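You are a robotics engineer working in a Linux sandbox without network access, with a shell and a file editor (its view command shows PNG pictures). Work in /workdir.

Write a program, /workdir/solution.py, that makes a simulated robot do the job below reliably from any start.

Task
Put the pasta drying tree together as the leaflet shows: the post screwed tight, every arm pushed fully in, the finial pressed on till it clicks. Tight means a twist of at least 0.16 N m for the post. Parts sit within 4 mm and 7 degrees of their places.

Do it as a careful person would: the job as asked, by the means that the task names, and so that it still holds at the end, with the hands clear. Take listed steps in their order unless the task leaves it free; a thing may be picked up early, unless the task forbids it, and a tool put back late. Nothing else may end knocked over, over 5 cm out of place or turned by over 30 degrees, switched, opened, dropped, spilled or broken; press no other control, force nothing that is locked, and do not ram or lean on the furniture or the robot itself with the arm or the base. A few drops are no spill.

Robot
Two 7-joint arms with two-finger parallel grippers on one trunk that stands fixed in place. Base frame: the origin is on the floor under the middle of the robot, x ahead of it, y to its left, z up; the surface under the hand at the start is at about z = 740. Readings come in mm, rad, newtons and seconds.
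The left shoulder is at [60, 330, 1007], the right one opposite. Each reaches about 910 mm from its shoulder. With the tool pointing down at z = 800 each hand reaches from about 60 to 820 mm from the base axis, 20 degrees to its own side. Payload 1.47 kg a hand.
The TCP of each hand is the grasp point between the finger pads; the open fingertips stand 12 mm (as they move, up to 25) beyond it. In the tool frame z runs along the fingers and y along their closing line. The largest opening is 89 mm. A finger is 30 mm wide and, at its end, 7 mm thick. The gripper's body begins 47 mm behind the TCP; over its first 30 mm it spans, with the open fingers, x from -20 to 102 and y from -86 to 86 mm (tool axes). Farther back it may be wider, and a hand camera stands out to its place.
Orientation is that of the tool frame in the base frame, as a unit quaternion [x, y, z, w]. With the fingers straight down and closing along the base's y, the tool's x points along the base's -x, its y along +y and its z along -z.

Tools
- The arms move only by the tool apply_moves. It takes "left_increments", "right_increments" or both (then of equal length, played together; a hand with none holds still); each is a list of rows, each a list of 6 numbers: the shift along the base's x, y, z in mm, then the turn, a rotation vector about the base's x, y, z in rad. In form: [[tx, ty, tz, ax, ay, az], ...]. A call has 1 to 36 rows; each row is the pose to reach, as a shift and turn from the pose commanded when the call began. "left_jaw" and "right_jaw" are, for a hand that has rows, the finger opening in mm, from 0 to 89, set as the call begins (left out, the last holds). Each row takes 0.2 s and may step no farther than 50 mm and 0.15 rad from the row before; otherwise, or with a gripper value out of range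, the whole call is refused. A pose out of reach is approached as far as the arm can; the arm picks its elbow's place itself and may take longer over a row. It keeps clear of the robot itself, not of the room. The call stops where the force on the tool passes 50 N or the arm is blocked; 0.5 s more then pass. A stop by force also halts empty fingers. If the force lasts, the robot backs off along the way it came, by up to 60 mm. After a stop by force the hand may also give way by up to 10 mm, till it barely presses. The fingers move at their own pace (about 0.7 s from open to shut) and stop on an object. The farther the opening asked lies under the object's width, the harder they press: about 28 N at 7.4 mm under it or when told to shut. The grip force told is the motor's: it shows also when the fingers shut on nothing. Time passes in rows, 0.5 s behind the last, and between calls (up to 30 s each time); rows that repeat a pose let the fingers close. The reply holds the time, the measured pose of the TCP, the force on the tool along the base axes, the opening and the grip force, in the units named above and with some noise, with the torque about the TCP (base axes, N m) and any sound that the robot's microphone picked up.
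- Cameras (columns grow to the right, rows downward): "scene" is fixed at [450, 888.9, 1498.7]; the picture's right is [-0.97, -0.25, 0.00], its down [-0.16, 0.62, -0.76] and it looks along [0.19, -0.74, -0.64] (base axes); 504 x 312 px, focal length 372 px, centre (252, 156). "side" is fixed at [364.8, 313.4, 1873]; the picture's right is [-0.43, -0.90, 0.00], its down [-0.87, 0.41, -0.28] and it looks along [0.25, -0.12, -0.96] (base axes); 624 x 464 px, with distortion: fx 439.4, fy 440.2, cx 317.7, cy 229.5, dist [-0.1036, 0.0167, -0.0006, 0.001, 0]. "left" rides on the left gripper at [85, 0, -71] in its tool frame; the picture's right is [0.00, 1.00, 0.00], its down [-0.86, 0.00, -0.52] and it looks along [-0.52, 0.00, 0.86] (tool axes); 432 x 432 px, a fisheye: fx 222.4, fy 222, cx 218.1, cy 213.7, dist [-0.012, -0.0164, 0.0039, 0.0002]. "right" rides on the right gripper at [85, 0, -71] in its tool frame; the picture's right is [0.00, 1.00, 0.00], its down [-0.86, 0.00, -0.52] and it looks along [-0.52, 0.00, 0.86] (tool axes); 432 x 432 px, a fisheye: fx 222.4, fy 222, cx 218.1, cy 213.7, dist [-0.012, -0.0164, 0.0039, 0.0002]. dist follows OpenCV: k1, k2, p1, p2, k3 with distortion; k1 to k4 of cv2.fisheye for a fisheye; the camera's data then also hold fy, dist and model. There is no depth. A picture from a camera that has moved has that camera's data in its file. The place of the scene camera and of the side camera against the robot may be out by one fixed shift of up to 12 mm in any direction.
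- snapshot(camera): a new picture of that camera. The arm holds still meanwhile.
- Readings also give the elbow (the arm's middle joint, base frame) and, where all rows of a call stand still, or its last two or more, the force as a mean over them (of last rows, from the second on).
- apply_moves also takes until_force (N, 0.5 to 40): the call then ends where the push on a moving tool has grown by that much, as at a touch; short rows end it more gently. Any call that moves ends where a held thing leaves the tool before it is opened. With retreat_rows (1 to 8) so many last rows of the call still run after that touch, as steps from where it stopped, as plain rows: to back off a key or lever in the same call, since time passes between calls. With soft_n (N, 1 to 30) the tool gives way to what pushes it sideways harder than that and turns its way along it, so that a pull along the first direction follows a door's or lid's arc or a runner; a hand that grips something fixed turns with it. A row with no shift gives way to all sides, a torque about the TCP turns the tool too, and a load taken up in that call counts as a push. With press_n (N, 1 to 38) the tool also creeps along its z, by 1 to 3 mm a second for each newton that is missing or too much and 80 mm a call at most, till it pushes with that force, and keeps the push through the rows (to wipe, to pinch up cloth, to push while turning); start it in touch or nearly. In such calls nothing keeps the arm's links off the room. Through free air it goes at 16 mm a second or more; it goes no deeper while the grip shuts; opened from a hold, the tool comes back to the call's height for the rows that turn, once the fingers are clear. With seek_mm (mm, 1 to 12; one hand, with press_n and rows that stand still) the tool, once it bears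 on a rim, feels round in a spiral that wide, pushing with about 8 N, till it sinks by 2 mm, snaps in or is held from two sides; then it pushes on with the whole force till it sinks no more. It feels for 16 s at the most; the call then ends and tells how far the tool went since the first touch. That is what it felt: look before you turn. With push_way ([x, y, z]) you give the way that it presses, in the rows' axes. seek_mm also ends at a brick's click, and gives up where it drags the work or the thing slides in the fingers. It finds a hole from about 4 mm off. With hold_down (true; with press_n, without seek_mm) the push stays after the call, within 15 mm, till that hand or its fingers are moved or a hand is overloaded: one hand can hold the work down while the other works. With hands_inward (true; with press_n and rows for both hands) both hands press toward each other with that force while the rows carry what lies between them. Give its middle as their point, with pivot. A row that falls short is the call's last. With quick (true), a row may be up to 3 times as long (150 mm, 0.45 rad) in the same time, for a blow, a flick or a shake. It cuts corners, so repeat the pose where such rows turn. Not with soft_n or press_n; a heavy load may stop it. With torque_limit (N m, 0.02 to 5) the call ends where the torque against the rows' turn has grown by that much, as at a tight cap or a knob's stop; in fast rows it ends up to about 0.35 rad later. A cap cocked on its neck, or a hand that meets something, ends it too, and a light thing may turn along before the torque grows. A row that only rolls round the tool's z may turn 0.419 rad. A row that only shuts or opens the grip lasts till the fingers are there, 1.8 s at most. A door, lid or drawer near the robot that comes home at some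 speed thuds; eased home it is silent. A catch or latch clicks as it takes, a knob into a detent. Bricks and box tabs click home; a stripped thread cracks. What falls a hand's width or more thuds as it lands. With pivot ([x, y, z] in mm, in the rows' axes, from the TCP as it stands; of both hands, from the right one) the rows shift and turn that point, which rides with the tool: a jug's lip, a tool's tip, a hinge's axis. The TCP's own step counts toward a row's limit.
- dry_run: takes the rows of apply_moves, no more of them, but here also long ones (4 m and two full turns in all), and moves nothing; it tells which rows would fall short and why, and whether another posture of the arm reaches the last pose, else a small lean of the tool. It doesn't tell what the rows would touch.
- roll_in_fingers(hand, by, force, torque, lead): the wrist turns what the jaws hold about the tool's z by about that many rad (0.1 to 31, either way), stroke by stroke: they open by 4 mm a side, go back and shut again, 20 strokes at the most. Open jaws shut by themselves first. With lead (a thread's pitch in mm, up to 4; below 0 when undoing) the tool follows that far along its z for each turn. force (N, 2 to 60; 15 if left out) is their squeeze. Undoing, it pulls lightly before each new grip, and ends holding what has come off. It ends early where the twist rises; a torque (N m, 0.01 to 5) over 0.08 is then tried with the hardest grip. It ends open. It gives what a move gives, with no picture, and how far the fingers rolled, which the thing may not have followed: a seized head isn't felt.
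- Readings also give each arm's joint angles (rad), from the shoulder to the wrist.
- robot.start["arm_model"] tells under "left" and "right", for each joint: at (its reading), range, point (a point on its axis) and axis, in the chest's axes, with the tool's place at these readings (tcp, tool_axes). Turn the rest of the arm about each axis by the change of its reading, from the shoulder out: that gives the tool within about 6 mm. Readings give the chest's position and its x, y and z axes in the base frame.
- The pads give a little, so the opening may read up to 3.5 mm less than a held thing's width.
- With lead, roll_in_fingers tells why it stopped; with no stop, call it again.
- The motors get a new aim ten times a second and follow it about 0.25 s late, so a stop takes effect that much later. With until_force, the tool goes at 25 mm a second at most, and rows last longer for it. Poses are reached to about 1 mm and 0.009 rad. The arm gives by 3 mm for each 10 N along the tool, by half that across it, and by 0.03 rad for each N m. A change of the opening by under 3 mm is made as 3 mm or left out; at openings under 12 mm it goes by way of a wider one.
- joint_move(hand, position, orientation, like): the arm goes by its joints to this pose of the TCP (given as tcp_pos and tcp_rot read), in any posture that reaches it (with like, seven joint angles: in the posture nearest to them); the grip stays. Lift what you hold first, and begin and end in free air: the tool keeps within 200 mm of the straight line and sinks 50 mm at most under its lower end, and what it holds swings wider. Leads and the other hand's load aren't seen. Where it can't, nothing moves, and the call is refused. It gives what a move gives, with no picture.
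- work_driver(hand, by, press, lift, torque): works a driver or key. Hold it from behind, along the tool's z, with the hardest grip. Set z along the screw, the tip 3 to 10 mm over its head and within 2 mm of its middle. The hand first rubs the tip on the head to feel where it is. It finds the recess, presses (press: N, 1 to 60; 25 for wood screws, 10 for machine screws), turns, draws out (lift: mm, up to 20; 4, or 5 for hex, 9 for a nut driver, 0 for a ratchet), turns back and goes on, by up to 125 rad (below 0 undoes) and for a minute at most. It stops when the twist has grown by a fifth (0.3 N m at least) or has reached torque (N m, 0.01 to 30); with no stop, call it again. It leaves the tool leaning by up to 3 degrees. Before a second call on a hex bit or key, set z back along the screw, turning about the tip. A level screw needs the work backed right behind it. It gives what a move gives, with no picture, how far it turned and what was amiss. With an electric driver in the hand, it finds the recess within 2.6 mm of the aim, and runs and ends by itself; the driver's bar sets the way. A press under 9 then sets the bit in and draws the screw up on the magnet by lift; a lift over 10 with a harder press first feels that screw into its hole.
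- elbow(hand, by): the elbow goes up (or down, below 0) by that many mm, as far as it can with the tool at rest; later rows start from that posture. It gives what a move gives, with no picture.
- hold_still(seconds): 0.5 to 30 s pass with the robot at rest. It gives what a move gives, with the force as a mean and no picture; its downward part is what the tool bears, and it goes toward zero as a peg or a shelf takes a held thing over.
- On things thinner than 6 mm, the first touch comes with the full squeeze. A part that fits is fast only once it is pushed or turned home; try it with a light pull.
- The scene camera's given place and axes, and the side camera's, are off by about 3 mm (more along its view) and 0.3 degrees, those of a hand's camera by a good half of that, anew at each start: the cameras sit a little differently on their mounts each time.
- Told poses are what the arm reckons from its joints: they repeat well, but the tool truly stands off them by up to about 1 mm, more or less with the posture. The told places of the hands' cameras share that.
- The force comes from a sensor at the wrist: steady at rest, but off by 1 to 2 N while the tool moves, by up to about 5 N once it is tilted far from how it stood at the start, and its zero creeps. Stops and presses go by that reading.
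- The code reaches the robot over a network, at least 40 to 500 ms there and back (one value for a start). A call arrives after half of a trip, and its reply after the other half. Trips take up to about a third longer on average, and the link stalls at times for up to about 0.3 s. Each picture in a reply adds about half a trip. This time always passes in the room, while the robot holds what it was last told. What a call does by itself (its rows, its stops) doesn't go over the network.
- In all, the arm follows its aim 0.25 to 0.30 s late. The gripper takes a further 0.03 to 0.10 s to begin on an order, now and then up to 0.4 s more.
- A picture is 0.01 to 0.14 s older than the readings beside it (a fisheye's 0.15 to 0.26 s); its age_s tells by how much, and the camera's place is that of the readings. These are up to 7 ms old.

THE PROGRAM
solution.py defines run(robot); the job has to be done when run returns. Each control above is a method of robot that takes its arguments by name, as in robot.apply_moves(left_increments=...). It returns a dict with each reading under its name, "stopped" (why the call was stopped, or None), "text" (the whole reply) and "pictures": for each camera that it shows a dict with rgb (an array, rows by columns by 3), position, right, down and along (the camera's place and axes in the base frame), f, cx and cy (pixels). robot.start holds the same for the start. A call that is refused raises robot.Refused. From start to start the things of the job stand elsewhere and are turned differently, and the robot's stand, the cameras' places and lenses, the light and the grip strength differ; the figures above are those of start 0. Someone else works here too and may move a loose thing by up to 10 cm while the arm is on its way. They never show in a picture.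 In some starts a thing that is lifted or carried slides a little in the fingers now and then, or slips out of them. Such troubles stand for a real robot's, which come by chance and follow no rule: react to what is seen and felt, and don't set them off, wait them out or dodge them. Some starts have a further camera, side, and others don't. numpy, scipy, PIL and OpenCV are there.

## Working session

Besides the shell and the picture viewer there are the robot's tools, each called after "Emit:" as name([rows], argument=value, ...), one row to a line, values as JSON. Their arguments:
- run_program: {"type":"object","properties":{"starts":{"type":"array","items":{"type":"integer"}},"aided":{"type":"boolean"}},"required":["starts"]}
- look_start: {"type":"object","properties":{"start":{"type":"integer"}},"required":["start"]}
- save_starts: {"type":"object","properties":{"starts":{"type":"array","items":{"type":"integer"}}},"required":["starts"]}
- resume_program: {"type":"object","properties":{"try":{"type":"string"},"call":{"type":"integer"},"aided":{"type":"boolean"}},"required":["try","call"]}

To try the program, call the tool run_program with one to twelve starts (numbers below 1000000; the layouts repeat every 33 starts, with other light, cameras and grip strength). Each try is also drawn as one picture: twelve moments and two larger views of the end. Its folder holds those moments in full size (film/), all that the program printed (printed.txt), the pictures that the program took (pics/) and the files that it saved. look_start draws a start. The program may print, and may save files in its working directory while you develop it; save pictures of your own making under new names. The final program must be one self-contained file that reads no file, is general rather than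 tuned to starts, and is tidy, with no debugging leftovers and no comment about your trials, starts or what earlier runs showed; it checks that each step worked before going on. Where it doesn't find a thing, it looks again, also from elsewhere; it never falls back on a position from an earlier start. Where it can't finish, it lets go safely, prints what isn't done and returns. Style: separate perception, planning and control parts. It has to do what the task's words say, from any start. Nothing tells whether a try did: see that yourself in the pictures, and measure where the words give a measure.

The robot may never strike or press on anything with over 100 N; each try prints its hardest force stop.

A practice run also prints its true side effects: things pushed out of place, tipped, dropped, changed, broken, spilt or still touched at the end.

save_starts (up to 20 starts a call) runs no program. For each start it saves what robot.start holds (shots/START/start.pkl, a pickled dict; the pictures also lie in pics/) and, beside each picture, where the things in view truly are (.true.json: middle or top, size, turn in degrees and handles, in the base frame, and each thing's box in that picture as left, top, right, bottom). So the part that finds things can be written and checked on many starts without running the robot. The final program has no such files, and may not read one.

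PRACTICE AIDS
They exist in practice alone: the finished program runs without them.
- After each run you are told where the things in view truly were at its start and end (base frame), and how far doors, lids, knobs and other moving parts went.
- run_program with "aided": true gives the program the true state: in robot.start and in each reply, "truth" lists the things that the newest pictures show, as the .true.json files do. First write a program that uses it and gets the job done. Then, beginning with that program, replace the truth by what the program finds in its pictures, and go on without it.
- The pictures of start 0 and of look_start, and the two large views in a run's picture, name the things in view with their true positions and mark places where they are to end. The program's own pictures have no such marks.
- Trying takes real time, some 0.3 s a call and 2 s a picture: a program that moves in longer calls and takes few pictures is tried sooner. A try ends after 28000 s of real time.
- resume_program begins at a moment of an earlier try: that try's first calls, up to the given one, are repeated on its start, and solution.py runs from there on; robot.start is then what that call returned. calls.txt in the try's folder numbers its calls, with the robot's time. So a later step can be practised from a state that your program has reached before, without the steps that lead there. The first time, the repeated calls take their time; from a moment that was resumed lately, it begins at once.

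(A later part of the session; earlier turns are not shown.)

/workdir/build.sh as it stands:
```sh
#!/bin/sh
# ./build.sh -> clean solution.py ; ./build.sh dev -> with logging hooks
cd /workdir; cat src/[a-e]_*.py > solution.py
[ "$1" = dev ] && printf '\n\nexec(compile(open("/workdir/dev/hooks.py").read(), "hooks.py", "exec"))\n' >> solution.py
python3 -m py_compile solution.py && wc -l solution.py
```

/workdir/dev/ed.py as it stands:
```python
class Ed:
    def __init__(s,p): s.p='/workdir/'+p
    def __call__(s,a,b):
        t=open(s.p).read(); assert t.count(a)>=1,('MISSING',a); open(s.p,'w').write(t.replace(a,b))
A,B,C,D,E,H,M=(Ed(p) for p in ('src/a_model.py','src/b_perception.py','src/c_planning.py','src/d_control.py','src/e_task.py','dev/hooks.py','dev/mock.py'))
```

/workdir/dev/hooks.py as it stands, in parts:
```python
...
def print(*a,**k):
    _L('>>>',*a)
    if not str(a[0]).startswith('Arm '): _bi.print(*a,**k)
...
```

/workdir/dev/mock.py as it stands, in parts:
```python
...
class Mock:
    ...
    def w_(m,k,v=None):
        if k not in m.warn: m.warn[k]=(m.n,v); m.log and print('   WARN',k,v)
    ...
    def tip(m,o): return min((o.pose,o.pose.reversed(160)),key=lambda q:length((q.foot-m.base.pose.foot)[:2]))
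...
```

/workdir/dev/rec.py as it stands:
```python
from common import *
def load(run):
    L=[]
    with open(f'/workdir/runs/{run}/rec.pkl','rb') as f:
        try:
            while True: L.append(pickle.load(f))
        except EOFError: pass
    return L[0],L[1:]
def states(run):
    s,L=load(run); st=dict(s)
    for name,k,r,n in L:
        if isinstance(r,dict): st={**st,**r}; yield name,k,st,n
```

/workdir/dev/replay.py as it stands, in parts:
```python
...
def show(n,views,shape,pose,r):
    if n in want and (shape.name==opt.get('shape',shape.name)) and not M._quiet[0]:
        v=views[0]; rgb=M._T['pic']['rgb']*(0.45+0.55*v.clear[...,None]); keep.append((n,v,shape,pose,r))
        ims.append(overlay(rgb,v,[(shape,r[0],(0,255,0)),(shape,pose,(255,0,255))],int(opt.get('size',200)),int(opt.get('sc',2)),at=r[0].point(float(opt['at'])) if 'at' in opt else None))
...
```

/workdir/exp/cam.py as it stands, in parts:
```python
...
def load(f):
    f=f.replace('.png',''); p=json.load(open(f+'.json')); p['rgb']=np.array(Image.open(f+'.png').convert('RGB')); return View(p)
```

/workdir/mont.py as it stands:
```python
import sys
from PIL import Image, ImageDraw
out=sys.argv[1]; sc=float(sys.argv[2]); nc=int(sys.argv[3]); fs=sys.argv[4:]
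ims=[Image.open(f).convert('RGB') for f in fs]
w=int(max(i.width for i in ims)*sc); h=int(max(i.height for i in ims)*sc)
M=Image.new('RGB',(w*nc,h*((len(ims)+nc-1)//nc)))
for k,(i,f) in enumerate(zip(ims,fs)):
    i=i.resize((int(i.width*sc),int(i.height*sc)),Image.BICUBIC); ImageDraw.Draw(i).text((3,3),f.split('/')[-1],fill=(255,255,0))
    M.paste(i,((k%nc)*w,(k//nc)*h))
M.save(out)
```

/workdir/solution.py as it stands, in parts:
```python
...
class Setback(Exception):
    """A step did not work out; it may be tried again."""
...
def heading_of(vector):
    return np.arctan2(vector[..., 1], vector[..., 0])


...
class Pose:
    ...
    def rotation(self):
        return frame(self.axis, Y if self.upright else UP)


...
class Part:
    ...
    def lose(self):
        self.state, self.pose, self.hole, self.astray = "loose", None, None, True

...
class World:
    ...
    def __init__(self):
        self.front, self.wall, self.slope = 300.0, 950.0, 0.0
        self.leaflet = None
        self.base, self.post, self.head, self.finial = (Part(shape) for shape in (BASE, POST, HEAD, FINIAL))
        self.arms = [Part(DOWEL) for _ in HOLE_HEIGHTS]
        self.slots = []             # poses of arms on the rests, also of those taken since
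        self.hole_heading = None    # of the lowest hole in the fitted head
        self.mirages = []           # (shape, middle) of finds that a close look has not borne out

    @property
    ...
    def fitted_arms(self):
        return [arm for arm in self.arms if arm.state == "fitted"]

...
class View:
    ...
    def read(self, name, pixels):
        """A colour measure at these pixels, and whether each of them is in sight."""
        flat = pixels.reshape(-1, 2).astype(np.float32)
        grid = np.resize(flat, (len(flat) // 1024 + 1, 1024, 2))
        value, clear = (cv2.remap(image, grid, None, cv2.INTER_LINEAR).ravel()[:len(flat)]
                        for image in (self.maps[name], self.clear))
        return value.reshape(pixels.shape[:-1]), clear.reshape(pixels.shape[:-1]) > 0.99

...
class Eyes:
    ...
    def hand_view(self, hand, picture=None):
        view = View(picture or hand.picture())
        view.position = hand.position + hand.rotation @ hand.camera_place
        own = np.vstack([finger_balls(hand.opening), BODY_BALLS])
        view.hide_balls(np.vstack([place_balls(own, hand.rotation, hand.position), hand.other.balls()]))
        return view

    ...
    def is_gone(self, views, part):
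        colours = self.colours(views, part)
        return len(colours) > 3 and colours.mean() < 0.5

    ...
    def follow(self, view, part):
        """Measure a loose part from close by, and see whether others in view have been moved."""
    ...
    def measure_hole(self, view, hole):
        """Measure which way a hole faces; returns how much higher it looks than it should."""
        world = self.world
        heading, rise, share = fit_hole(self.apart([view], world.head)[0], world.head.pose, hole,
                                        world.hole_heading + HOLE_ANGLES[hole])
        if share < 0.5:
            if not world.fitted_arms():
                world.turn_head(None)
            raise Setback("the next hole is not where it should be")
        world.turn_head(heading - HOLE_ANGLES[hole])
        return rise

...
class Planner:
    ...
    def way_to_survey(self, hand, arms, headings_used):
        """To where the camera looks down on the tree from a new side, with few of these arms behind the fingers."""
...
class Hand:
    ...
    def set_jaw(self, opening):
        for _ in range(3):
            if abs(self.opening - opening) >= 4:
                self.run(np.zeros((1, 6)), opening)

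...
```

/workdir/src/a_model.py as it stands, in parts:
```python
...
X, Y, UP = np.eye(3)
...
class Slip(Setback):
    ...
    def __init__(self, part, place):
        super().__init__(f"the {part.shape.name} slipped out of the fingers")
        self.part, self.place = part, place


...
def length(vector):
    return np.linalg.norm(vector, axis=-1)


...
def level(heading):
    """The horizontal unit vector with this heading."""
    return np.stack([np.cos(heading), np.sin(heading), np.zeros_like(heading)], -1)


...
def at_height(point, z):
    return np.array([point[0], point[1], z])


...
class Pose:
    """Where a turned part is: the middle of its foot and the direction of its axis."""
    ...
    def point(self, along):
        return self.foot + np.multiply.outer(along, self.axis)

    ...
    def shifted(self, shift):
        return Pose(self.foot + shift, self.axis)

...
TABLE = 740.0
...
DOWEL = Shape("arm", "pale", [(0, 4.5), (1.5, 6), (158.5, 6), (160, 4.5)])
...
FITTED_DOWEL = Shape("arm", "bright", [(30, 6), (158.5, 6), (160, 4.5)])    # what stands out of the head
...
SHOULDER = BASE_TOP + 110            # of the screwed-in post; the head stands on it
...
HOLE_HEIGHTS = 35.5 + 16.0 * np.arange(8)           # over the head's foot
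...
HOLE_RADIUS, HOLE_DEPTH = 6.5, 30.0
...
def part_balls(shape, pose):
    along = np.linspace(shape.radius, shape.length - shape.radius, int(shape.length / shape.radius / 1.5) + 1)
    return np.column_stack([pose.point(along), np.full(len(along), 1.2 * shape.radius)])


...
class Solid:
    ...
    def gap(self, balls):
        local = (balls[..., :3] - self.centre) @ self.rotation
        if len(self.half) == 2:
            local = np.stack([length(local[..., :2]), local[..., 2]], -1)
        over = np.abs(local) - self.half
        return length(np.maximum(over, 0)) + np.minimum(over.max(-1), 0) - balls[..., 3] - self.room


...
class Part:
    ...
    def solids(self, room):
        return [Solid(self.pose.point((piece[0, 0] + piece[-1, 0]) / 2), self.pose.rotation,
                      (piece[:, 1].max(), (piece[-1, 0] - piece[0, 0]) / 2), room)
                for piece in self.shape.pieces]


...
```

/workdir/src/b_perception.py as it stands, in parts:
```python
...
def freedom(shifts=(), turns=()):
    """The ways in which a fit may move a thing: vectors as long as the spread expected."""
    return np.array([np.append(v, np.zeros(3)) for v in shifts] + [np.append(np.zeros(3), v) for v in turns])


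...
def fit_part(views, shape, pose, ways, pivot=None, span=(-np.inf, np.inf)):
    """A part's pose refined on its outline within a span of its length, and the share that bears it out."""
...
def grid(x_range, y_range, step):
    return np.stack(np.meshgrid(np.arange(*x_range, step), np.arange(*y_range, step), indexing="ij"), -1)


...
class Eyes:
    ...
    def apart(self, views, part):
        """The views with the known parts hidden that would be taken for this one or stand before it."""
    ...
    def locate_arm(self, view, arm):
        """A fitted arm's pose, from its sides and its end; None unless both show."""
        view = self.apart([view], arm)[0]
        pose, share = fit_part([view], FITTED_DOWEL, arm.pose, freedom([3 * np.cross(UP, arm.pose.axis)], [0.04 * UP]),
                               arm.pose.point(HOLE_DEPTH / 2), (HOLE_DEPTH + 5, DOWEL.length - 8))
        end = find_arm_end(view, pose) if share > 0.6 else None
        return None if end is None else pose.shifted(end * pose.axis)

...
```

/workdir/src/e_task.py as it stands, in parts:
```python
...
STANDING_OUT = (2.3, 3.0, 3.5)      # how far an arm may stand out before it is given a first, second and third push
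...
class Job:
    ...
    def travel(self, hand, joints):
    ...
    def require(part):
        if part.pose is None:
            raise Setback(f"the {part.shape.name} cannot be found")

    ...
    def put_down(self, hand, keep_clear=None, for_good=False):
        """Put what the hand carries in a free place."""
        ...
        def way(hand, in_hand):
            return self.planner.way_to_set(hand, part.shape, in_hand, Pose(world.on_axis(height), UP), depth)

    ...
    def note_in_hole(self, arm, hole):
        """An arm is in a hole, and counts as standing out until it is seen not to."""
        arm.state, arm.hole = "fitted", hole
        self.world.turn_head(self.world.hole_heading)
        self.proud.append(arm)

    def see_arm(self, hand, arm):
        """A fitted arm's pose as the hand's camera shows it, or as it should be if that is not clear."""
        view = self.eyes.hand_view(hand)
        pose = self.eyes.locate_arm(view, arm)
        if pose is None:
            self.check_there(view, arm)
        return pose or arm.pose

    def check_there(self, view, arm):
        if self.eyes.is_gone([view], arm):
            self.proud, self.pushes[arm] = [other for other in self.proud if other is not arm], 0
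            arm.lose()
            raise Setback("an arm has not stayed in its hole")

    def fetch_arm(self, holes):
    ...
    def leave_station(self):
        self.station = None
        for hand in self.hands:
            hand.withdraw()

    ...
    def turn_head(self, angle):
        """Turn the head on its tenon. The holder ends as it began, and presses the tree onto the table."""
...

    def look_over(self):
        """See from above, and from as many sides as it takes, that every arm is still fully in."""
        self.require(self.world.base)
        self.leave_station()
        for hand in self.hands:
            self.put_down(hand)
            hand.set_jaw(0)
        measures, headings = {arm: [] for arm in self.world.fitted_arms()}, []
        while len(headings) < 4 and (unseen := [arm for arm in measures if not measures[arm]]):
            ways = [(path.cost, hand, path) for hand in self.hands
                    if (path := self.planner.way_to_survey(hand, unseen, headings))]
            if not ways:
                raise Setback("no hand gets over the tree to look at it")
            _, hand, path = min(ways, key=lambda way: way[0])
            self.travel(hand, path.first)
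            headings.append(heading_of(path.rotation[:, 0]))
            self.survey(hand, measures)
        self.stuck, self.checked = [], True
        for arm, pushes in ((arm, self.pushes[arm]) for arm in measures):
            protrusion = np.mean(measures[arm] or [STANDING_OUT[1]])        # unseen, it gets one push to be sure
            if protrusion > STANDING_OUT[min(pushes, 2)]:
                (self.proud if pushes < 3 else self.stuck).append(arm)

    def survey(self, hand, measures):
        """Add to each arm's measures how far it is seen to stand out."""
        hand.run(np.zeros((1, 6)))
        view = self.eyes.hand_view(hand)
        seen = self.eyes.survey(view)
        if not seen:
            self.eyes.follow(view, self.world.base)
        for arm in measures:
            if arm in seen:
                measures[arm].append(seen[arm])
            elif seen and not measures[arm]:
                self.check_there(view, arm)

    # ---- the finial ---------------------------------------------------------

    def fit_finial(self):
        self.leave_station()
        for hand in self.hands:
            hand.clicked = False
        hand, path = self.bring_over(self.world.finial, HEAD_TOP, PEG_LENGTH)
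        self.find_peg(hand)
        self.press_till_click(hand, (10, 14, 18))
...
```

```bash
cd /workdir/dev; python3 - <<'EOF'
import pickle,numpy as np
rows=pickle.load(open('/workdir/v/there_rows.pk','rb'))
for run in sorted({r[0] for r in rows}):
    c=np.array([r[8] for r in rows if r[0]==run and r[5] and r[7]>3])
    print(run,len(c),np.percentile(c,[0,10,50]).round(2))
EOF
grep -h "armpattern" ../runs/03[45]*/log.txt | wc -l; for d in ../runs/03[45]*; do echo -n "$(basename $d) "; grep -m2 "armpattern" $d/log.txt | sed 's/.*was [0-9]* //' | tr '\n' ' '; echo; done
```

```text
034_start61 62 [0.86 0.92 1.  ]
034_start62 58 [0.84 0.89 1.  ]
034_start63 60 [0.8  0.92 1.  ]
034_start64 61 [0.78 0.92 1.  ]
034_start67 60 [0.8  0.89 1.  ]
034_start68 62 [0.78 0.92 1.  ]
034_start69 79 [0.73 0.91 1.  ]
034_start70 62 [0.72 0.89 1.  ]
034_start71 81 [0.78 0.92 1.  ]
035_start74 61 [0.82 0.92 1.  ]
035_start75 62 [0.78 0.92 1.  ]
035_start76 64 [0.85 0.92 1.  ]
035_start78 63 [0.78 0.91 1.  ]
035_start80 62 [0.72 0.91 1.  ]
035_start81 61 [0.62 0.91 1.  ]
035_start82 61 [0.7  0.89 1.  ]
035_start83 61 [0.78 0.92 1.  ]
127
034_start61 [0.1 0.5 0.6 0.2 0.2 0.5 0.5 0.6] [0.7 0.6 0.6 0.2 0.3 0.3 0.5 0. ] 
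034_start62 [0.6 0.5 0.  0.1 0.5 0.2 0.4 0.5] [0.6 0.6 0.7 0.2 0.4 0.  0.5 0.6] 
034_start63 [0.  0.5 0.6 0.5 0.  0.2 0.  0.5] [0.6 0.6 0.6 0.5 0.  0.  0.2 0.6] 
034_start64 [0.1 0.1 0.2 0.6 0.6 0.5 0.5 0. ] [0.1 0.7 0.  0.6 0.5 0.5 0.5 0. ] 
034_start65 [0.2 0.6 0.4 0.4 0.2 0.1 0.3 0.5] [0.7 0.4 0.6 0.5 0.4 0.2 0.1 0.6] 
034_start66 [0.4 0.2 0.2 0.3 0.4] [0.5 0.6 0.1 0.6 0.2 0.5 0.3 0. ] 
034_start67 [0.6 0.5 0.6 0.  0.  0.  0.2 0.6] [0.4 0.6 0.5 0.1 0.  0.6 0.2 0.6] 
034_start68 [0.  0.5 0.5 0.6 0.1 0.1 0.1 0.6] [0.  0.6 0.4 0.5 0.2 0.6 0.  0.6] 
034_start69 [0.  0.5 0.2 0.6 0.3 0.5 0.5 0.3] [0.7 0.5 0.2 0.6 0.4 0.5 0.6 0. ] 
034_start70 [0.2] [0.  0.6 0.1 0.5 0.5 0.5 0.5 0.2] 
034_start71 [0.4 0.6 0.5 0.5 0.6 0.6 0.  0.3] [0.1 0.5 0.5 0.5 0.5 0.6 0.7 0.2] 
034_start72 [0.6 0.5 0.  0.2 0.6 0.1 0.  0.5] [0.6 0.5 0.  0.3 0.5 0.  0.7 0.6] 
035_start73 [0.5 0.2 0.6 0.2 0.5 0.3 0.  0.5] [0.6 0.2 0.5 0.1 0.6 0.5 0.6 0.4] 
035_start74 [0.  0.5 0.2 0.7 0.1 0.5 0.5 0.3] [0.7 0.6 0.  0.5 0.3 0.4 0.6 0. ] 
035_start75 [0.5 0.6 0.5 0.3 0.  0.3 0.5 0.5] [0.5 0.5 0.6 0.1 0.5 0.4 0.7 0.6] 
035_start76 [0.  0.7 0.5 0.  0.5 0.2 0.5 0. ] [0.  0.6 0.6 0.7 0.5 0.  0.6 0.2] 
035_start77 [0.3 0.2 0.4 0.4 0.2] [0.3 0.3 0.2 0.2 0.3 0.3 0.2] 
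035_start78 [0.2 0.6 0.  0.5 0.3 0.5 0.5 0.6] [0.2 0.5 0.6 0.6 0.4 0.  0.5 0.5] 
035_start79 [0.1 0.1 0.3 0.3 0.5 0.  0.  0.4] [0.3 0.  0.4 0.4 0.3 0.5 0.1 0.5] 
035_start80 [0.1 0.6 0.5 0.1 0.2 0.2 0.5 0.6] [0.1 0.6 0.6 0.6 0.1 0.4 0.6 0.5] 
035_start81 [0.3 0.2 0.2 0.3 0.2 0.3 0.3] [0.3 0.4 0.4 0.  0.5 0.1 0.  0.7] 
035_start82 [0.5 0.1 0.6 0.5 0.1 0.5 0.  0.5] [0.6 0.1 0.6 0.6 0.2 0.2 0.6 0.5] 
035_start83 [0.1 0.3] [0.6 0.  0.3 0.2 0.2 0.5 0.5 0.5] 
035_start84 [0.1 0.5 0.6 0.6 0.3 0.6 0.1 0. ] [0.1 0.6 0.5 0.5 0.4 0.5 0.  0.6] 
```

Emit:
look_start(start=79)

```text
clock: 0.0
left_tcp_pos: [383.3, 82.0, 1070.4]
left_tcp_rot: [-0.001, 1.0, -0.001, 0.0]
left_contact_force: [0.0, 0.0, 0.0]
left_ft_torque: [0.0, 0.0, 0.0]
left_gripper_width: 89.0
left_finger_force: 0.0
left_joint angles: [0.658, -0.243, -0.003, 2.0, 0.0, 1.384, -2.485]
left_elbow: [45.0, 342.2, 1303.8]
right_tcp_pos: [546.0, -268.9, 993.5]
right_tcp_rot: [-0.001, 1.0, 0.0, 0.0]
right_contact_force: [0.0, 0.0, 0.0]
right_ft_torque: [0.0, 0.0, 0.0]
right_gripper_width: 89.0
right_finger_force: 0.2
right_joint angles: [-1.222, 0.454, 1.56, 1.881, -0.475, 1.288, -2.663]
right_elbow: [153.9, -433.2, 1270.0]
chest position: [0.2, -0.1, 1007.1]
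chest axes: [[1.0, 0.0004, 0.0], [-0.0004, 1.0, 0.0], [0.0, 0.0, 1.0]]
pictures: runs/036_start79/pics/000_scene.png, runs/036_start79/pics/000_right.png, runs/036_start79/pics/000_left.png, runs/036_start79/pics/000_side.png
```

```bash
cd /workdir; python3 mont.py v/m.png 1 3 runs/036_start79/pics/000_left.png runs/036_start79/pics/000_right.png runs/036_start79/pics/000_side.png; ls runs/036_start79/pics shots | head -60 | tr '\n' ' '
```

```text
runs/036_start79/pics: 000_left.json 000_left.png 000_right.json 000_right.png 000_scene.json 000_scene.png 000_side.json 000_side.png  shots: 0 1 10 11 12 13 14 15 16 17 18 19 2 20 21 22 23 24 25 26 27 28 29 3 30 31 32 4 5 6 7 8 9 
```

View /workdir/v/m.png

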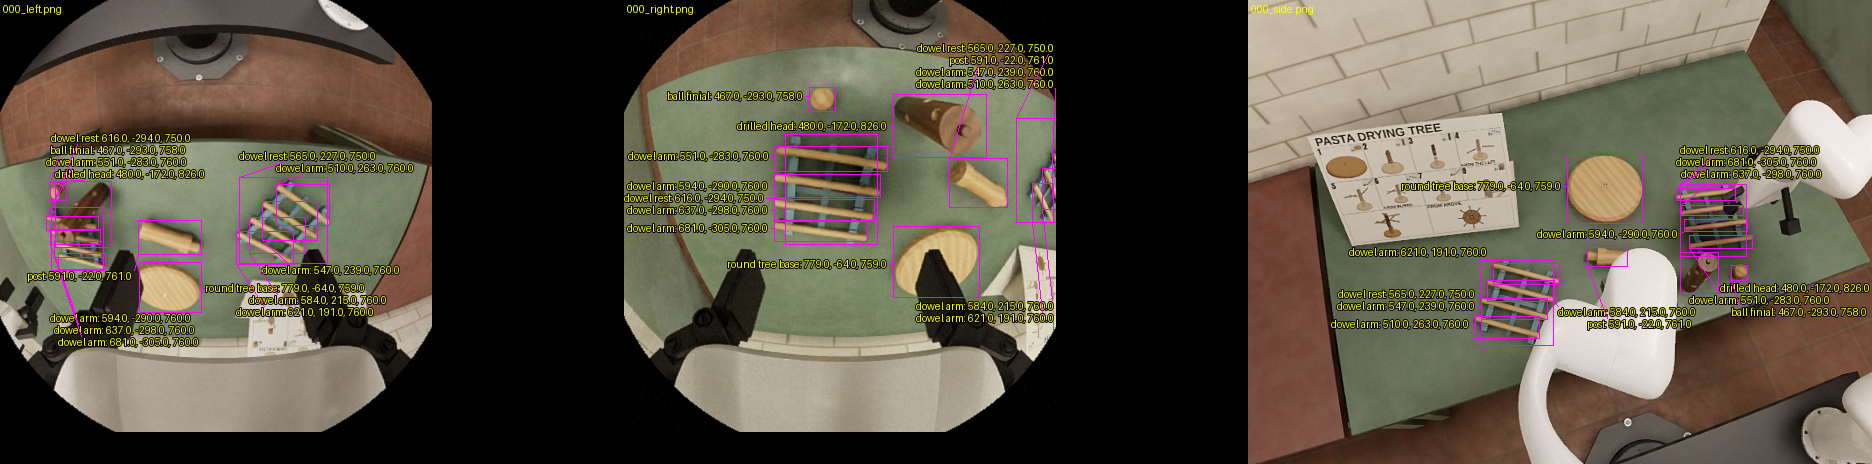

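```bash
cd /workdir; rm -rf /tmp/src_035; cp -r src /tmp/src_035; cp -r src dev/src_035; cd dev; python3 - <<'EOF'
from ed import *
B('''    def locate_arm(self, view, arm):
        """A fitted arm's pose, from its sides and its end; None unless both show."""
        view = self.apart([view], arm)[0]
        pose, share = fit_part([view], FITTED_DOWEL, arm.pose, freedom([3 * np.cross(UP, arm.pose.axis)], [0.04 * UP]),
                               arm.pose.point(HOLE_DEPTH / 2), (HOLE_DEPTH + 5, DOWEL.length - 8))
        end = find_arm_end(view, pose) if share > 0.6 else None
        return None if end is None else pose.shifted(end * pose.axis)
''','''    def locate_arm(self, view, arm):
        """A fitted arm's pose, from its sides and its end; None unless both show."""
        view = self.apart([view], arm)[0]
        pose = find_arm_sides(view, arm.pose)
        end = pose and find_arm_end(view, pose)
        return None if end is None else pose.shifted(end * pose.axis)

    def sees_in_hole(self, view, arm):
        return find_arm_sides(self.apart([view], arm)[0], arm.pose) is not None
''')
B('''def find_arm_end(view, pose):''','''def find_arm_sides(view, pose):
    """A fitted arm's pose, set right across its length; None if its sides do not show."""
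    pose, share = fit_part([view], FITTED_DOWEL, pose, freedom([3 * np.cross(UP, pose.axis)], [0.04 * UP]),
                           pose.point(HOLE_DEPTH / 2), (HOLE_DEPTH + 5, DOWEL.length - 8))
    return pose if share > 0.6 else None


def find_arm_end(view, pose):''')
B('''                    cv2.polylines(clear, [loop], True, 0, 2)''','''                    cv2.polylines(clear, [loop], True, 0, 2 if self.fisheye else 12)    # a fixed camera is farther off''')
B('''        world = self.world
        spots = grid((250, 1200), (-640, 641), 5.0).reshape(-1, 2)
''','''        world = self.world
        reach = 860 if any(part.astray for part in world.kit) else 640
        spots = grid((250, 1200), (-reach, reach + 1), 5.0).reshape(-1, 2)
''')
EOF
grep -n "check_there\|self.checked\|self.proud" ../src/e_task.py; grep -h "slipped out" ../runs/03[45]*/log.txt | sed 's/.*Setback: //' | sort | uniq -c; for d in ../runs/03[45]*; do echo "$(basename $d): $(grep Setback $d/log.txt | sed 's/.*Setback: the //; s/ out of the fingers//' | head -8 | tr '\n' ' ')"; done
```

```text
23:        self.room_known = self.tight = self.clicked = self.checked = False
25:        self.proud = []                 # fitted arms that stand out and are to be pushed
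38:                 ("an arm is not pushed fully in", self.push_arm, not self.proud),
40:                 ("the arms have not been looked over", self.look_over, self.checked),
469:            self.proud.remove(arm)
476:        self.proud.append(arm)
483:            self.check_there(view, arm)
486:    def check_there(self, view, arm):
488:            self.proud, self.pushes[arm] = [other for other in self.proud if other is not arm], 0
628:        world, arm = self.world, self.proud[0]
630:        self.proud.remove(arm)
632:        self.checked = False
671:        self.stuck, self.checked = [], True
675:                (self.proud if pushes < 3 else self.stuck).append(arm)
688:                self.check_there(view, arm)
717:            self.clicked, self.checked = True, False
      5 the arm slipped out of the fingers.
      1 the finial slipped out of the fingers.
      2 the head slipped out of the fingers.
      2 the post slipped out of the fingers.
034_start61: 
034_start62: post is not where it was. right hand was held up (out of reach). 
034_start63: right hand was held up (out of reach). 
034_start64: 
034_start65: 
034_start66: post slipped. arm slipped. 
034_start67: 
034_start68: post has to be taken in another way. 
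034_start69: 
034_start70: arm does not go into its hole. arm slipped. 
034_start71: head does not go all the way down. 
034_start72: base is not where it was. arm slipped. 
035_start73: post slipped. finial slipped. finial is not where it was. finial cannot be found. finial is not where it was. finial cannot be found. finial is not where it was. finial cannot be found. 
035_start74: 
035_start75: 
035_start76: 
035_start77: head slipped. arm slipped. arm has to be taken in another way. 
035_start78: 
035_start79: [399 655] >>> Setback: an arm has not stayed in its hole. arm is not where it was. next hole is not where it should be. next hole is not where it should be. next hole is not where it should be. next hole is not where it should be. next hole is not where it should be. next hole is not where it should be. 
035_start80: 
035_start81: arm has to be taken in another way. 
035_start82: base is not where it was. 
035_start83: arm slipped. 
035_start84: head slipped. head has to be taken in another way. head has to be taken in another way. 
```

```bash
cd /workdir/dev; cat mock.py; cat verdict.py
```

```text
from common import *
LAY=pickle.load(open('/workdir/dev/layouts.pkl','rb'))
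class Refused(Exception): pass
class O:
    def __init__(s,sh,pose): s.shape,s.pose,s.on,s.by=sh,pose,None,None
class Mock:
    Refused=Refused
    def __init__(m,s,log=False,move=None,drop=None):
        d=start(s); m.d=d; L=LAY[s%33]; m.L=L; m.log=log; m.t=0; m.n=0; m.npic=0; m.warn={}; m.rng=np.random.default_rng(s); m.move=move; m.drop=drop; m.grips=0
        m.obj=[O(NAMES[n],Pose(f,a)) for n,f,a,y in L['obj']]; g=lambda sh:[o for o in m.obj if o.shape is sh][0]
        m.base,m.post,m.head,m.fin=g(BASE),g(POST),g(HEAD),g(FINIAL); m.yaw=np.radians([y for n,f,a,y in L['obj'] if 'head' in n][0]+180); m.screw=0
        m.arm={h:Arm(d,h) for h in SIDES}; m.q={h:np.array(d[h+'_joint angles'],float) for h in SIDES}; m.w={h:88.7 for h in SIDES}; m.has={h:None for h in SIDES}; m.tq={h:0 for h in SIDES}; m.braced=False; m.snap=False; m.snapn=12 if s%3 else 20; m.creep=()
        m.cam={}
        for h in SIDES:
            P=d['pictures'][h]; R,p=tool(d,h); m.cam[h]=(np.array([P[k] for k in('right','down','along')])@R,R.T@(np.array(P['position'])-p))
        m.rests=[o.pose for o in m.obj if o.shape is DOWEL]
        m.start={**d,**m.read(),'pictures':{c:m.render(c) for c in('left','right')}|{c:None for c in('scene','side')}}
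    def pose(m,h): R,p=m.arm[h].forward(m.q[h][None])[:2]; return R[0],p[0]
    def read(m,stopped=None,**k):
        r={'stopped':stopped,'clock':m.t,**k}
        for h in SIDES:
            R,p=m.pose(h); r.update({h+'_tcp_pos':p,h+'_tcp_rot':Rotation.from_matrix(R).as_quat(),h+'_joint angles':m.q[h].copy(),h+'_gripper_width':m.w[h],h+'_contact_force':np.zeros(3),h+'_ft_torque':m.tq[h]*UP})
        return r
    def render(m,c):
        P=dict(m.d['pictures'][c])
        if c in SIDES:
            R,p=m.pose(c); A=m.cam[c][0]@R.T; P.update(right=A[0],down=A[1],along=A[2],position=p+R@m.cam[c][1])
        H,W=P['rgb'].shape[:2]; P['rgb']=np.full((H,W,3),(90,115,85),np.uint8); v=View(P); u=(np.stack(np.meshgrid(np.arange(W),np.arange(H)),-1)-v.centre)/v.focal; r=length(u)+1e-9
        ray=(np.dstack([u*(np.sin(r*(1+.012*r*r+.012*r**4))/r)[...,None],np.cos(r*(1+.012*r*r+.012*r**4))]) if v.fisheye else np.dstack([u,np.ones((H,W))]))@v.axes
        t=(TABLE-v.position[2])/np.minimum(ray[...,2],-1e-3); G=v.position+ray*t[...,None]; fr,wall,sl=m.L['edges']
        im=P['rgb'].copy(); im[(G[...,0]<fr)|(abs(G[...,1])>700)]=(60,45,45); im[G[...,0]>wall]=(190,185,170)
        polys=[]
        def add(cloud,col,bias=0):
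            if ((cloud-v.position)@v.axes[2]).max()>0: polys.append((length(cloud.mean(0)-v.position)+bias,v.project(v.outline(cloud)),col))
        if m.L['leaf']:
            e,hd=m.L['leaf']; s=level(hd+np.pi/2)*210; up=LEAFLET_LEAN*level(hd)+265*UP
            add(np.array([e+a*s+b*up for a in np.linspace(-1,1,9) for b in np.linspace(0,1,9)]),(225,222,205),2000)
        for o in m.obj:
            for cl in (FITTED_DOWEL if o.shape is DOWEL and o.on else o.shape).clouds(o.pose): add(cl,(90,50,30) if o.shape is HEAD else (200,155,95),900 if o.shape is BASE else 0)
        hd=m.head.pose; dh=min(length(cl.mean(0)-v.position) for cl in HEAD.clouds(hd)[:1])
        if m.head.on:
            for z,a in zip(HOLE_HEIGHTS,HOLE_ANGLES+m.yaw):
                ar=np.linspace(0,6.28,24); M,N=head_surface(hd,a+np.arcsin(6.5*np.cos(ar)/21),z+6.5*np.sin(ar))
                if (unit(v.position-M)*N).sum(-1).min()>0: polys.append((dh-0.1,v.project(M),(25,15,10)))
        for h in SIDES:
            R,p=m.pose(h); tip,i=fingertip(m.w[h]),m.w[h]/2+.35
            for sg in(1,-1): add(np.array(list(itertools.product((-15,15),(sg*i,sg*(i+7)),(tip-40,tip))))@R.T+p,(22,22,22),-30)
        for _,pl,col in sorted(polys,key=lambda x:-x[0]): cv2.fillPoly(im,[np.round(pl*16).astype(np.int32)],col,cv2.LINE_8,4)
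        P['rgb']=np.clip(cv2.GaussianBlur(im,(0,0),0.8)+m.rng.normal(0,2,im.shape),0,255).astype(np.uint8); return P
    def snapshot(m,camera):
        m.npic+=1; P=m.render(camera); m.lastpic=P; return m.read(pictures={camera:P})
    def w_(m,k,v=None):
        if k not in m.warn: m.warn[k]=(m.n,v); m.log and print('   WARN',k,v)
    def tree(m):
        c=m.base.pose.foot
        if m.post.on: m.post.pose=Pose(at_height(c,BASE_TOP+max(0,5-m.screw/6.283*1.25)),UP)
        if m.head.on: m.head.pose=Pose(at_height(c,SHOULDER),UP)
        if m.fin.on: m.fin.pose=Pose(at_height(c,HEAD_TOP),UP)
        for o in m.obj:
            if o.shape is DOWEL and o.on:
                u=level(m.yaw+HOLE_ANGLES[o.on-1]); o.pose=Pose(at_height(c,SHOULDER+HOLE_HEIGHTS[o.on-1])+u*o.r,unit(u-0.033*UP))
    def setq(m,h,q):
        R0,p0=m.pose(h); m.q[h]=q; R,p=m.pose(h); o=m.has[h]; a=turn_vector(R@R0.T)[2]
        if (q<m.arm[h].low-0.15).any() or (q>m.arm[h].high+0.15).any(): m.w_('joint limit '+h,q)
        if o is m.base: o.pose=o.pose.shifted((p-p0)*(1,1,0))
        elif o is m.post and o.on: m.screw=min(m.screw-a,8*np.pi); m.tq[h]=m.tq[h] if abs(a)<0.003 else 0.4 if m.screw>=8*np.pi-1e-3 and m.braced and a<0 else 0
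        elif o is m.head and o.on: m.yaw+=a
        elif o and o.shape is DOWEL and o.on: o.r=max(ARM_START,o.r+(p-p0)@o.pose.axis)
        elif o: o.pose=o.by.moved(R,p)
        m.tree()
        if m.move and o is None:
            t=m.move[0](m)
            if length(t.pose.point(t.shape.length/2)-p)<m.move[1]:
                for _ in range(200):
                    c=t.pose.shifted(level(m.rng.uniform(0,6.3))*m.rng.uniform(40,100)); B=part_balls(t.shape,c) if t.shape is not BASE else np.array([[*c.point(13),95]])
                    if c.foot[0]>m.L['edges'][0]+60 and all(so.gap(B).min()>10 for x in m.obj if x is not t for so in Part(x.shape,x.pose).solids(0)): t.pose=c; break
                m.move=None
        if m.drop and o and not o.on and m.grips==m.drop and p[2]>m.zg+60 and o is not m.base:
            c=o.pose.point(o.shape.length/2); u=level(m.rng.uniform(0,6.3))
            for k in range(200):
                q_=Pose(at_height(c+m.rng.normal(0,10+k,3),TABLE+o.shape.radius)-u*o.shape.length/2,u)
                if q_.foot[0]>m.L['edges'][0]+60 and all(so.gap(part_balls(o.shape,q_)).min()>8 for x in m.obj if x is not o for so in Part(x.shape,x.pose).solids(0)) and all(length(r.point(80)-q_.point(o.shape.length/2))>130 for r in m.rests): break
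            o.pose=q_; m.has[h]=None; m.w[h]=0; m.drop=None
        B=m.arm[h].balls(q[None],hand_balls(m.w[h]))[0]; ot='left' if h=='right' else 'right'; B2=m.arm[ot].balls(m.q[ot][None],hand_balls(m.w[ot]))[0]
        g=(cdist(B[:,:3],B2[:,:3])-B[:,3:]-B2[:,3]).min()
        if g<5: m.w_('arm-arm',round(g))
        if (B[:,2]-B[:,3]).min()<TABLE-.5: m.w_('table')
        Bh=part_balls(o.shape,o.pose)-(0,0,0,0.25*o.shape.radius) if o and not o.on and o is not m.base else None
        for x in m.obj:
            if x is m.has[h] or length(x.pose.foot-p)>600: continue
            so=Part(x.shape,x.pose).solids(0); g=min(s.gap(B).min() for s in so)
            if g<-1.5 and not (m.w[h]<5 and x.on and x.shape in (DOWEL,FINIAL) and g>-4): m.w_(f'{h} hits {x.shape.name}',round(g))
            if Bh is not None and not(x.on or x is m.base) and min(s.gap(Bh).min() for s in so)<-1: m.w_(f'held {o.shape.name} hits {x.shape.name}')
    def tip(m,o): return min((o.pose,o.pose.reversed(160)),key=lambda q:length((q.foot-m.base.pose.foot)[:2]))
    def contact(m,h):
        o=m.has[h]; R,p=m.pose(h); c=m.base.pose.foot
        if o is None:
            if m.w[h]>5: return False
            f=p+R@(-15,0,25); f2=p+R@(0,0,25)
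            if length((f-c)[:2])<89 and f[2]<=BASE_TOP: m.braced=True; return True
            if m.fin.on and length((f2-c)[:2])<10: return f2[2]<=HEAD_TOP+36
            e=p+R@(15,0,25)
            for x in m.obj:
                if x.shape is DOWEL and x.on:
                    d=e-x.pose.point(160)
                    if length(d)<5 and d@x.pose.axis<0: x.r=max(ARM_START,x.r+d@x.pose.axis); m.tree(); m.w_('pushed %d'%x.on,round(length(d),1)); return x.r<=ARM_START
            return bool(m.post.on) and length((f2-c)[:2])<10 and f2[2]<=m.post.pose.foot[2]+134
        if o.shape is DOWEL and m.head.on and o.pose.foot[2]>880:
            q=m.tip(o); d=q.foot-c; r=d@unit(q.axis*(1,1,0))
            if r>21: return False
            k=np.argmin(abs(q.foot[2]-SHOULDER-HOLE_HEIGHTS)); u=level(m.yaw+HOLE_ANGLES[k]); e=np.hypot(q.foot[2]-SHOULDER-HOLE_HEIGHTS[k],np.cross(u,d)[2])
            if r>19: m.err=e
            if e>2 and not o.on: m.w_(f'rim {k}',round(e,1)); return True
            return r<=ARM_START
        for t,z,dp,tol in((m.post,771,7,1.5),(m.head,SHOULDER,24,3),(m.fin,HEAD_TOP+1,9,0.7)):
            e=length((o.pose.foot-c)[:2])
            if o is t and e<20:
                if e>tol and o.pose.foot[2]<=z+dp: m.w_('rim '+o.shape.name,round(e,1)); return True
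                return o.pose.foot[2]<=z
        return np.vstack(o.shape.clouds(o.pose))[:,2].min()<=(754 if o.shape is DOWEL else TABLE)
    def jaw(m,h,w):
        R,p=m.pose(h); o=m.has[h]; c=m.base.pose.foot
        if w>m.w[h]:
            m.w[h]=w; m.has[h]=None; m.tq[h]=0
            if o and not o.on and o is not m.base:
                if o.shape is DOWEL and o.pose.foot[2]>880:
                    q=m.tip(o); o.on=1+int(np.argmin(abs(q.foot[2]-SHOULDER-HOLE_HEIGHTS))); o.r=(q.foot-c)@q.axis
                elif length((o.pose.foot-c)[:2])<4: o.on=1
                else:
                    low=np.vstack(o.shape.clouds(o.pose))[:,2].min()-(754 if o.shape is DOWEL else TABLE)
                    if low>1.5: m.w_('dropped '+o.shape.name,low)
                m.tree()
            return
        if o: return
        for x in m.obj:
            al=np.arange(0,38 if x is m.base else x.shape.length,1.); Q=x.pose.seen_from(R,p); P=Q.point(al); rad=np.where(al>26,4.,0) if x is m.base else x.shape.radius_at(al)
            ok=(abs(P[:,0])<15)&(P[:,2]<fingertip(2*rad.max()))&(P[:,2]>-20)&(abs(P[:,1])+rad<m.w[h]/2+.5)&(rad>0)
            if ok.any() and 2*rad[ok].max()>w:
                i=np.flatnonzero(ok)[ok.sum()//2]; m.w[h]=2*rad[ok].max()-.4; m.has[h]=x
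                if not x.on and x is not m.base: a=unit(Q.axis*(1,0,1)); x.by=Pose(P[i]*(1,0,1)-al[i]*a,a); x.pose=x.by.moved(R,p); m.grips+=1; m.zg=p[2]
                return
        m.w[h]=w
    def apply_moves(m,**k):
        h='left' if 'left_increments' in k else 'right'; rows=np.array(k[h+'_increments']); m.n+=1; m.t+=0.6+.2*len(rows); R0,p0=m.pose(h); stopped=None; ex={}
        st=np.diff(np.vstack([np.zeros(6),rows]),axis=0); roll=not rows[:,:5].any()
        if len(rows)>36 or length(st[:,:3]).max()>50 or length(st[:,3:]).max()>(0.419 if roll else 0.15): raise Refused('row too long')
        if h+'_jaw' in k: m.jaw(h,k[h+'_jaw'])
        if m.has[h] is None and not k.get('hold_down') and m.w[h]<5: m.braced=False
        if 'seek_mm' in k: o=m.has[h]; rows=np.array([[*(m.base.pose.foot-o.pose.foot)[:2],-z,0,0,0] for z in np.arange(0,30,.5)])
        elif 'press_n' in k:
            rows=np.array([[*(np.array(k['push_way'])*z),0,0,0] for z in np.arange(0,30,.5)])
            if (m.fin.on or m.has[h] is m.fin) and k['press_n']>m.snapn and k['push_way'][2]<-.9:
                ex['heard']='snap'; m.snap=True
                for x in m.obj:
                    if x.shape is DOWEL and x.on in m.creep: x.r+=4
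                m.tree()
        elif 'until_force' in k: rows=np.outer(np.linspace(0,1,int(length(rows[-1,:3])/(0.6 if m.has[h] or m.w[h]<5 else 8))+2)[1:],rows[-1])
        for r in rows if rows.any() else ():
            q,ok=m.arm[h].solve(m.q[h][None],(turn(r[3:])@R0)[None],(p0+r[:3])[None],1)
            for _ in range(6):
                R,p=m.arm[h].forward(q)[:2]
                if length(p[0]-p0-r[:3])<0.05: break
                q=m.arm[h].solve(q,(turn(r[3:])@R0)[None],(p0+r[:3]+(p0+r[:3]-p[0])/(length(p0+r[:3]-p[0])+1e-9)*1.6*0)[None],2)[0] if length(p[0]-p0-r[:3])>1.6 else m.fine(h,q,turn(r[3:])@R0,p0+r[:3])
            m.setq(h,q[0])
            if ('until_force' in k or 'press_n' in k) and m.contact(h): stopped='force' if 'until_force' in k else None; break
            if 'torque_limit' in k and m.tq[h]: stopped='torque'; break
        if m.log: print(m.n,h,'move',len(rows),m.pose(h)[1],round(m.w[h],1),{a:b for a,b in k.items() if 'incr' not in a},stopped)
        return m.read(stopped,**ex)
    def fine(m,h,q,R,p):
        r,x,P,A=m.arm[h].forward(q); e=np.r_[(p-x[0])/300,turn_vector(R@r[0].T)]; J=np.hstack([np.cross(A[0],x[0]-P[0])/300,A[0]]).T
        return q+np.linalg.lstsq(J,e,rcond=1e-3)[0]
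    def joint_move(m,hand,position,orientation,like):
        m.n+=1; q0=m.q[hand]; q1=np.array(like); m.t+=.6+abs(q1-q0).max()/.8
        for q in np.linspace(q0,q1,int(abs(q1-q0).max()*12)+2)[1:]: m.setq(hand,q)
        if m.log: print(m.n,hand,'joint',np.array(position),q1)
        return m.read()
    def ok(m): return m.post.on and m.screw>=8*np.pi and m.head.on and m.snap and sorted(o.on or 0 for o in m.obj if o.shape is DOWEL)==list(range(1,9)) and max(o.r for o in m.obj if o.shape is DOWEL)<ARM_START+2
if __name__=='__main__':
    import io,contextlib,traceback
    log='-v' in sys.argv; opt=dict(a.split('=') for a in sys.argv[1:] if '=' in a)
    for s in [int(a) for a in sys.argv[1:] if a.isdigit()]:
        mv=(lambda m:getattr(m,opt['move']),130) if 'move' in opt else None
        m=Mock(s,log,mv,int(opt.get('drop',0))); t0=time.time(); out=io.StringIO(); m.creep=eval(opt.get('creep','()'))
        try:
            with contextlib.redirect_stdout(sys.stdout if log else out): S.run(m)
        except Exception: traceback.print_exc()
        msgs=[l for l in out.getvalue().split('\n') if l and not l.startswith(('Arm ','The '))]
        print(s,'OK' if m.ok() else 'FAIL',f'sim {m.t:.0f}s calls {m.n} pics {m.npic} cpu {time.time()-t0:.0f}s grips {m.grips}',m.warn,list(dict.fromkeys(msgs)),flush=True)
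import sys,re,glob,numpy as np
from rec import *
for d in sorted(glob.glob('/workdir/runs/%s_*'%sys.argv[1])):
    run=d.split('/')[-1]; T={}
    for name,k,st,n in states(run):
        if name=='snapshot':
            for t in st['truth']:
                if t['name']=='dowel arm':
                    if t['centre'][2]>890: T[int(round((t['centre'][2]-909.5)/16))]=t
                else: T[t['name']]=t
    c=np.array(T['drilled head']['centre'])
    log=open(d+'/log.txt').read()
    print(run,[round(float(length((np.array(T[k]['centre'])-c)[:2]))-71,1) if k in T else None for k in range(8)],'push',log.count('== push_arm'),'surveys',log.count('survey {'),'cpu?',)
```

```bash
cd /workdir/dev; python3 - <<'EOF'
from ed import *
A('''        self.hole_heading = None    # of the lowest hole in the fitted head
''','''        self.hole_heading = None    # of the lowest hole in the fitted head
        self.arms_doubted = False   # whether a close look has not borne out which holes are filled
''')
B('''        if share < 0.5:
            if not world.fitted_arms():
                world.turn_head(None)
            raise Setback("the next hole is not where it should be")''','''        if share < 0.5:
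            world.arms_doubted = bool(world.fitted_arms())
            world.turn_head(world.hole_heading if world.arms_doubted else None)
            raise Setback("the next hole is not where it should be")''')
E('''                 ("an arm is not pushed fully in", self.push_arm, not self.proud),''','''                 ("it is not clear which arms are in", self.look_over, not world.arms_doubted),
                 ("an arm is not pushed fully in", self.push_arm, not self.proud),''')
E('''        self.world.turn_head(self.world.hole_heading)
        self.proud.append(arm)
''','''        self.world.turn_head(self.world.hole_heading)
        self.proud.append(arm)
        self.checked, self.pushes[arm] = False, 0
''')
E('''        if pose is None:
            self.check_there(view, arm)
        return pose or arm.pose

    def check_there(self, view, arm):
        if self.eyes.is_gone([view], arm):
            self.proud, self.pushes[arm] = [other for other in self.proud if other is not arm], 0
            arm.lose()
            raise Setback("an arm has not stayed in its hole")
''','''        if pose is None and self.eyes.is_gone([view], arm) and not self.eyes.sees_in_hole(view, arm):
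            self.world.arms_doubted = True
            raise Setback("an arm does not show in its hole")
        return pose or arm.pose
''')
t=open('/workdir/src/e_task.py').read()
a=t.index('    def look_over(self):'); b=t.index('    # ---- the finial ----')
new='''    def look_over(self):
        """See from above, and from as many sides as it takes, that every arm is still there and fully in."""
        world, eyes = self.world, self.eyes
        self.require(world.base)
        self.leave_station()
        for hand in self.hands:
            self.put_down(hand)
            hand.set_jaw(0)
        measures, headings, shown, missed = {arm: [] for arm in world.fitted_arms()}, [], set(), set()
        while len(headings) < 4 and (unmeasured := [arm for arm in measures if not measures[arm]]):
            view = self.view_from_above(unmeasured, headings)
            seen = eyes.survey(view)
            for arm in seen:
                measures[arm].append(seen[arm])
            if not seen:
                eyes.follow(view, world.base)
            shown |= {arm for arm in unmeasured if arm in seen or eyes.sees_in_hole(view, arm)}
            missed |= {arm for arm in unmeasured if eyes.is_gone([view], arm)}
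        self.judge_arms(measures, fallen=missed - shown)

    def view_from_above(self, arms, headings):
        """A view down on these arms of the tree from a new side, whose heading is added to those used."""
        ways = [(path.cost, hand, path) for hand in self.hands
                if (path := self.planner.way_to_survey(hand, arms, headings))]
        if not ways:
            raise Setback("no hand gets over the tree to look at it")
        _, hand, path = min(ways, key=lambda way: way[0])
        self.travel(hand, path.first)
        headings.append(heading_of(path.rotation[:, 0]))
        hand.run(np.zeros((1, 6)))
        return self.eyes.hand_view(hand)

    def judge_arms(self, measures, fallen):
        """Settle which arms are to be pushed, from how far each was seen to stand out, and which to be looked for."""
        self.proud, self.stuck, self.checked, self.world.arms_doubted = [], [], True, False
        for arm, pushes in ((arm, self.pushes[arm]) for arm in measures):
            protrusion = np.mean(measures[arm] or [STANDING_OUT[1]])        # unmeasured, it gets one push to be sure
            if arm in fallen:
                arm.lose()
            elif protrusion > STANDING_OUT[min(pushes, 2)]:
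                (self.proud if pushes < 3 else self.stuck).append(arm)
        if fallen:
            raise Setback("an arm has not stayed in its hole")

'''
open('/workdir/src/e_task.py','w').write(t[:a]+new+t[b:])
EOF
cd ..; ./build.sh; awk 'length>120' solution.py; python3 -m pyflakes solution.py 2>&1 | head
```

```text
2591 solution.py
python3.13: No module named pyflakes
```

```bash
cd /workdir/dev; python3 - <<'EOF'
from ed import *
M("(abs(G[...,1])>700)","(abs(G[...,1])>820)")
M('''                    q=m.tip(o); o.on=1+int(np.argmin(abs(q.foot[2]-SHOULDER-HOLE_HEIGHTS))); o.r=(q.foot-c)@q.axis
''','''                    q=m.tip(o); o.on=1+int(np.argmin(abs(q.foot[2]-SHOULDER-HOLE_HEIGHTS))); o.r=(q.foot-c)@q.axis
                    if m.fall and m.fall[1]==o.on:
                        x=[x for x in m.obj if x.shape is DOWEL and x.on==m.fall[0]][0]; m.fall=None; x.on=None
                        for k in range(900):
                            u=level(m.rng.uniform(0,6.3)); q_=Pose(at_height(c+m.rng.normal(0,90+k/5,3),TABLE+6)-u*80,u)
                            if min(q_.foot[0],q_.point(160)[0])>m.L['edges'][0]+30 and all(so.gap(part_balls(DOWEL,q_)).min()>8 for y in m.obj if y is not x for so in Part(y.shape,y.pose).solids(0)) and all(length(r.point(80)-q_.point(80))>130 for r in m.rests): break
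                        x.pose=q_; m.w_('fell',q_.point(80).round())
''')
M("            o.pose=q_; m.has[h]=None; m.w[h]=0; m.drop=None","            o.pose=q_.shifted((m.far-q_.foot)*(1,1,0)) if m.far else q_; m.has[h]=None; m.w[h]=0; m.drop=None")
M("m.creep=()\n","m.creep=(); m.fall=m.far=None\n")
M("m.creep=eval(opt.get('creep','()'))","m.creep=eval(opt.get('creep','()')); m.fall=eval(opt.get('fall','None')); m.far=eval(opt.get('far','None'))")
EOF
export OMP_NUM_THREADS=1
( (python3 mock.py 13; python3 mock.py 13 fall=2,2;  python3 mock.py 3 fall=6,6; python3 mock.py 7 drop=11 far=482,762,0) > /tmp/m1.txt 2>&1 &
(python3 mock.py 5 fall=1,1; python3 mock.py 9 fall=4,8; python3 mock.py 20 fall=8,8; python3 mock.py 8 drop=11 far=520,-700,0) > /tmp/m2.txt 2>&1; wait); cat /tmp/m1.txt /tmp/m2.txt | cut -c1-500
```

```text
13 OK sim 655s calls 389 pics 64 cpu 66s grips 12 {'pushed 4': (349, np.float64(2.2))} []
13 OK sim 727s calls 435 pics 74 cpu 89s grips 14 {'fell': (169, array([557.,  74., 746.])), 'pushed 4': (352, np.float64(1.6))} ['Setback: an arm has not stayed in its hole.']
3 OK sim 739s calls 442 pics 77 cpu 120s grips 14 {'fell': (274, array([448., 166., 746.])), 'right hits arm': (361, -2)} ['Setback: an arm does not show in its hole.', 'Setback: an arm has not stayed in its hole.']
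7 OK sim 630s calls 375 pics 61 cpu 79s grips 13 {'held finial hits finial': (323, None)} ['Setback: the finial slipped out of the fingers.']
5 OK sim 677s calls 406 pics 70 cpu 106s grips 13 {'fell': (127, array([432., -60., 746.]))} ['Setback: an arm has not stayed in its hole.', 'Setback: the right arm has no clear way.']
9 FAIL sim 541s calls 317 pics 70 cpu 196s grips 11 {'fell': (284, array([581., -67., 746.]))} ['Setback: an arm has not stayed in its hole.', 'Setback: the right arm has no clear way.', 'While clearing up: the right arm has no clear way.', 'Not done: only 7 of 8 arms are in; the finial is not on the head; the finial has not clicked.']
20 OK sim 694s calls 409 pics 71 cpu 76s grips 13 {'fell': (290, array([677.,  38., 746.])), 'pushed 1': (325, np.float64(1.0))} ['Setback: an arm does not show in its hole.', 'Setback: an arm has not stayed in its hole.']
8 OK sim 615s calls 368 pics 63 cpu 51s grips 13 {} ['Setback: the arm slipped out of the fingers.']
```

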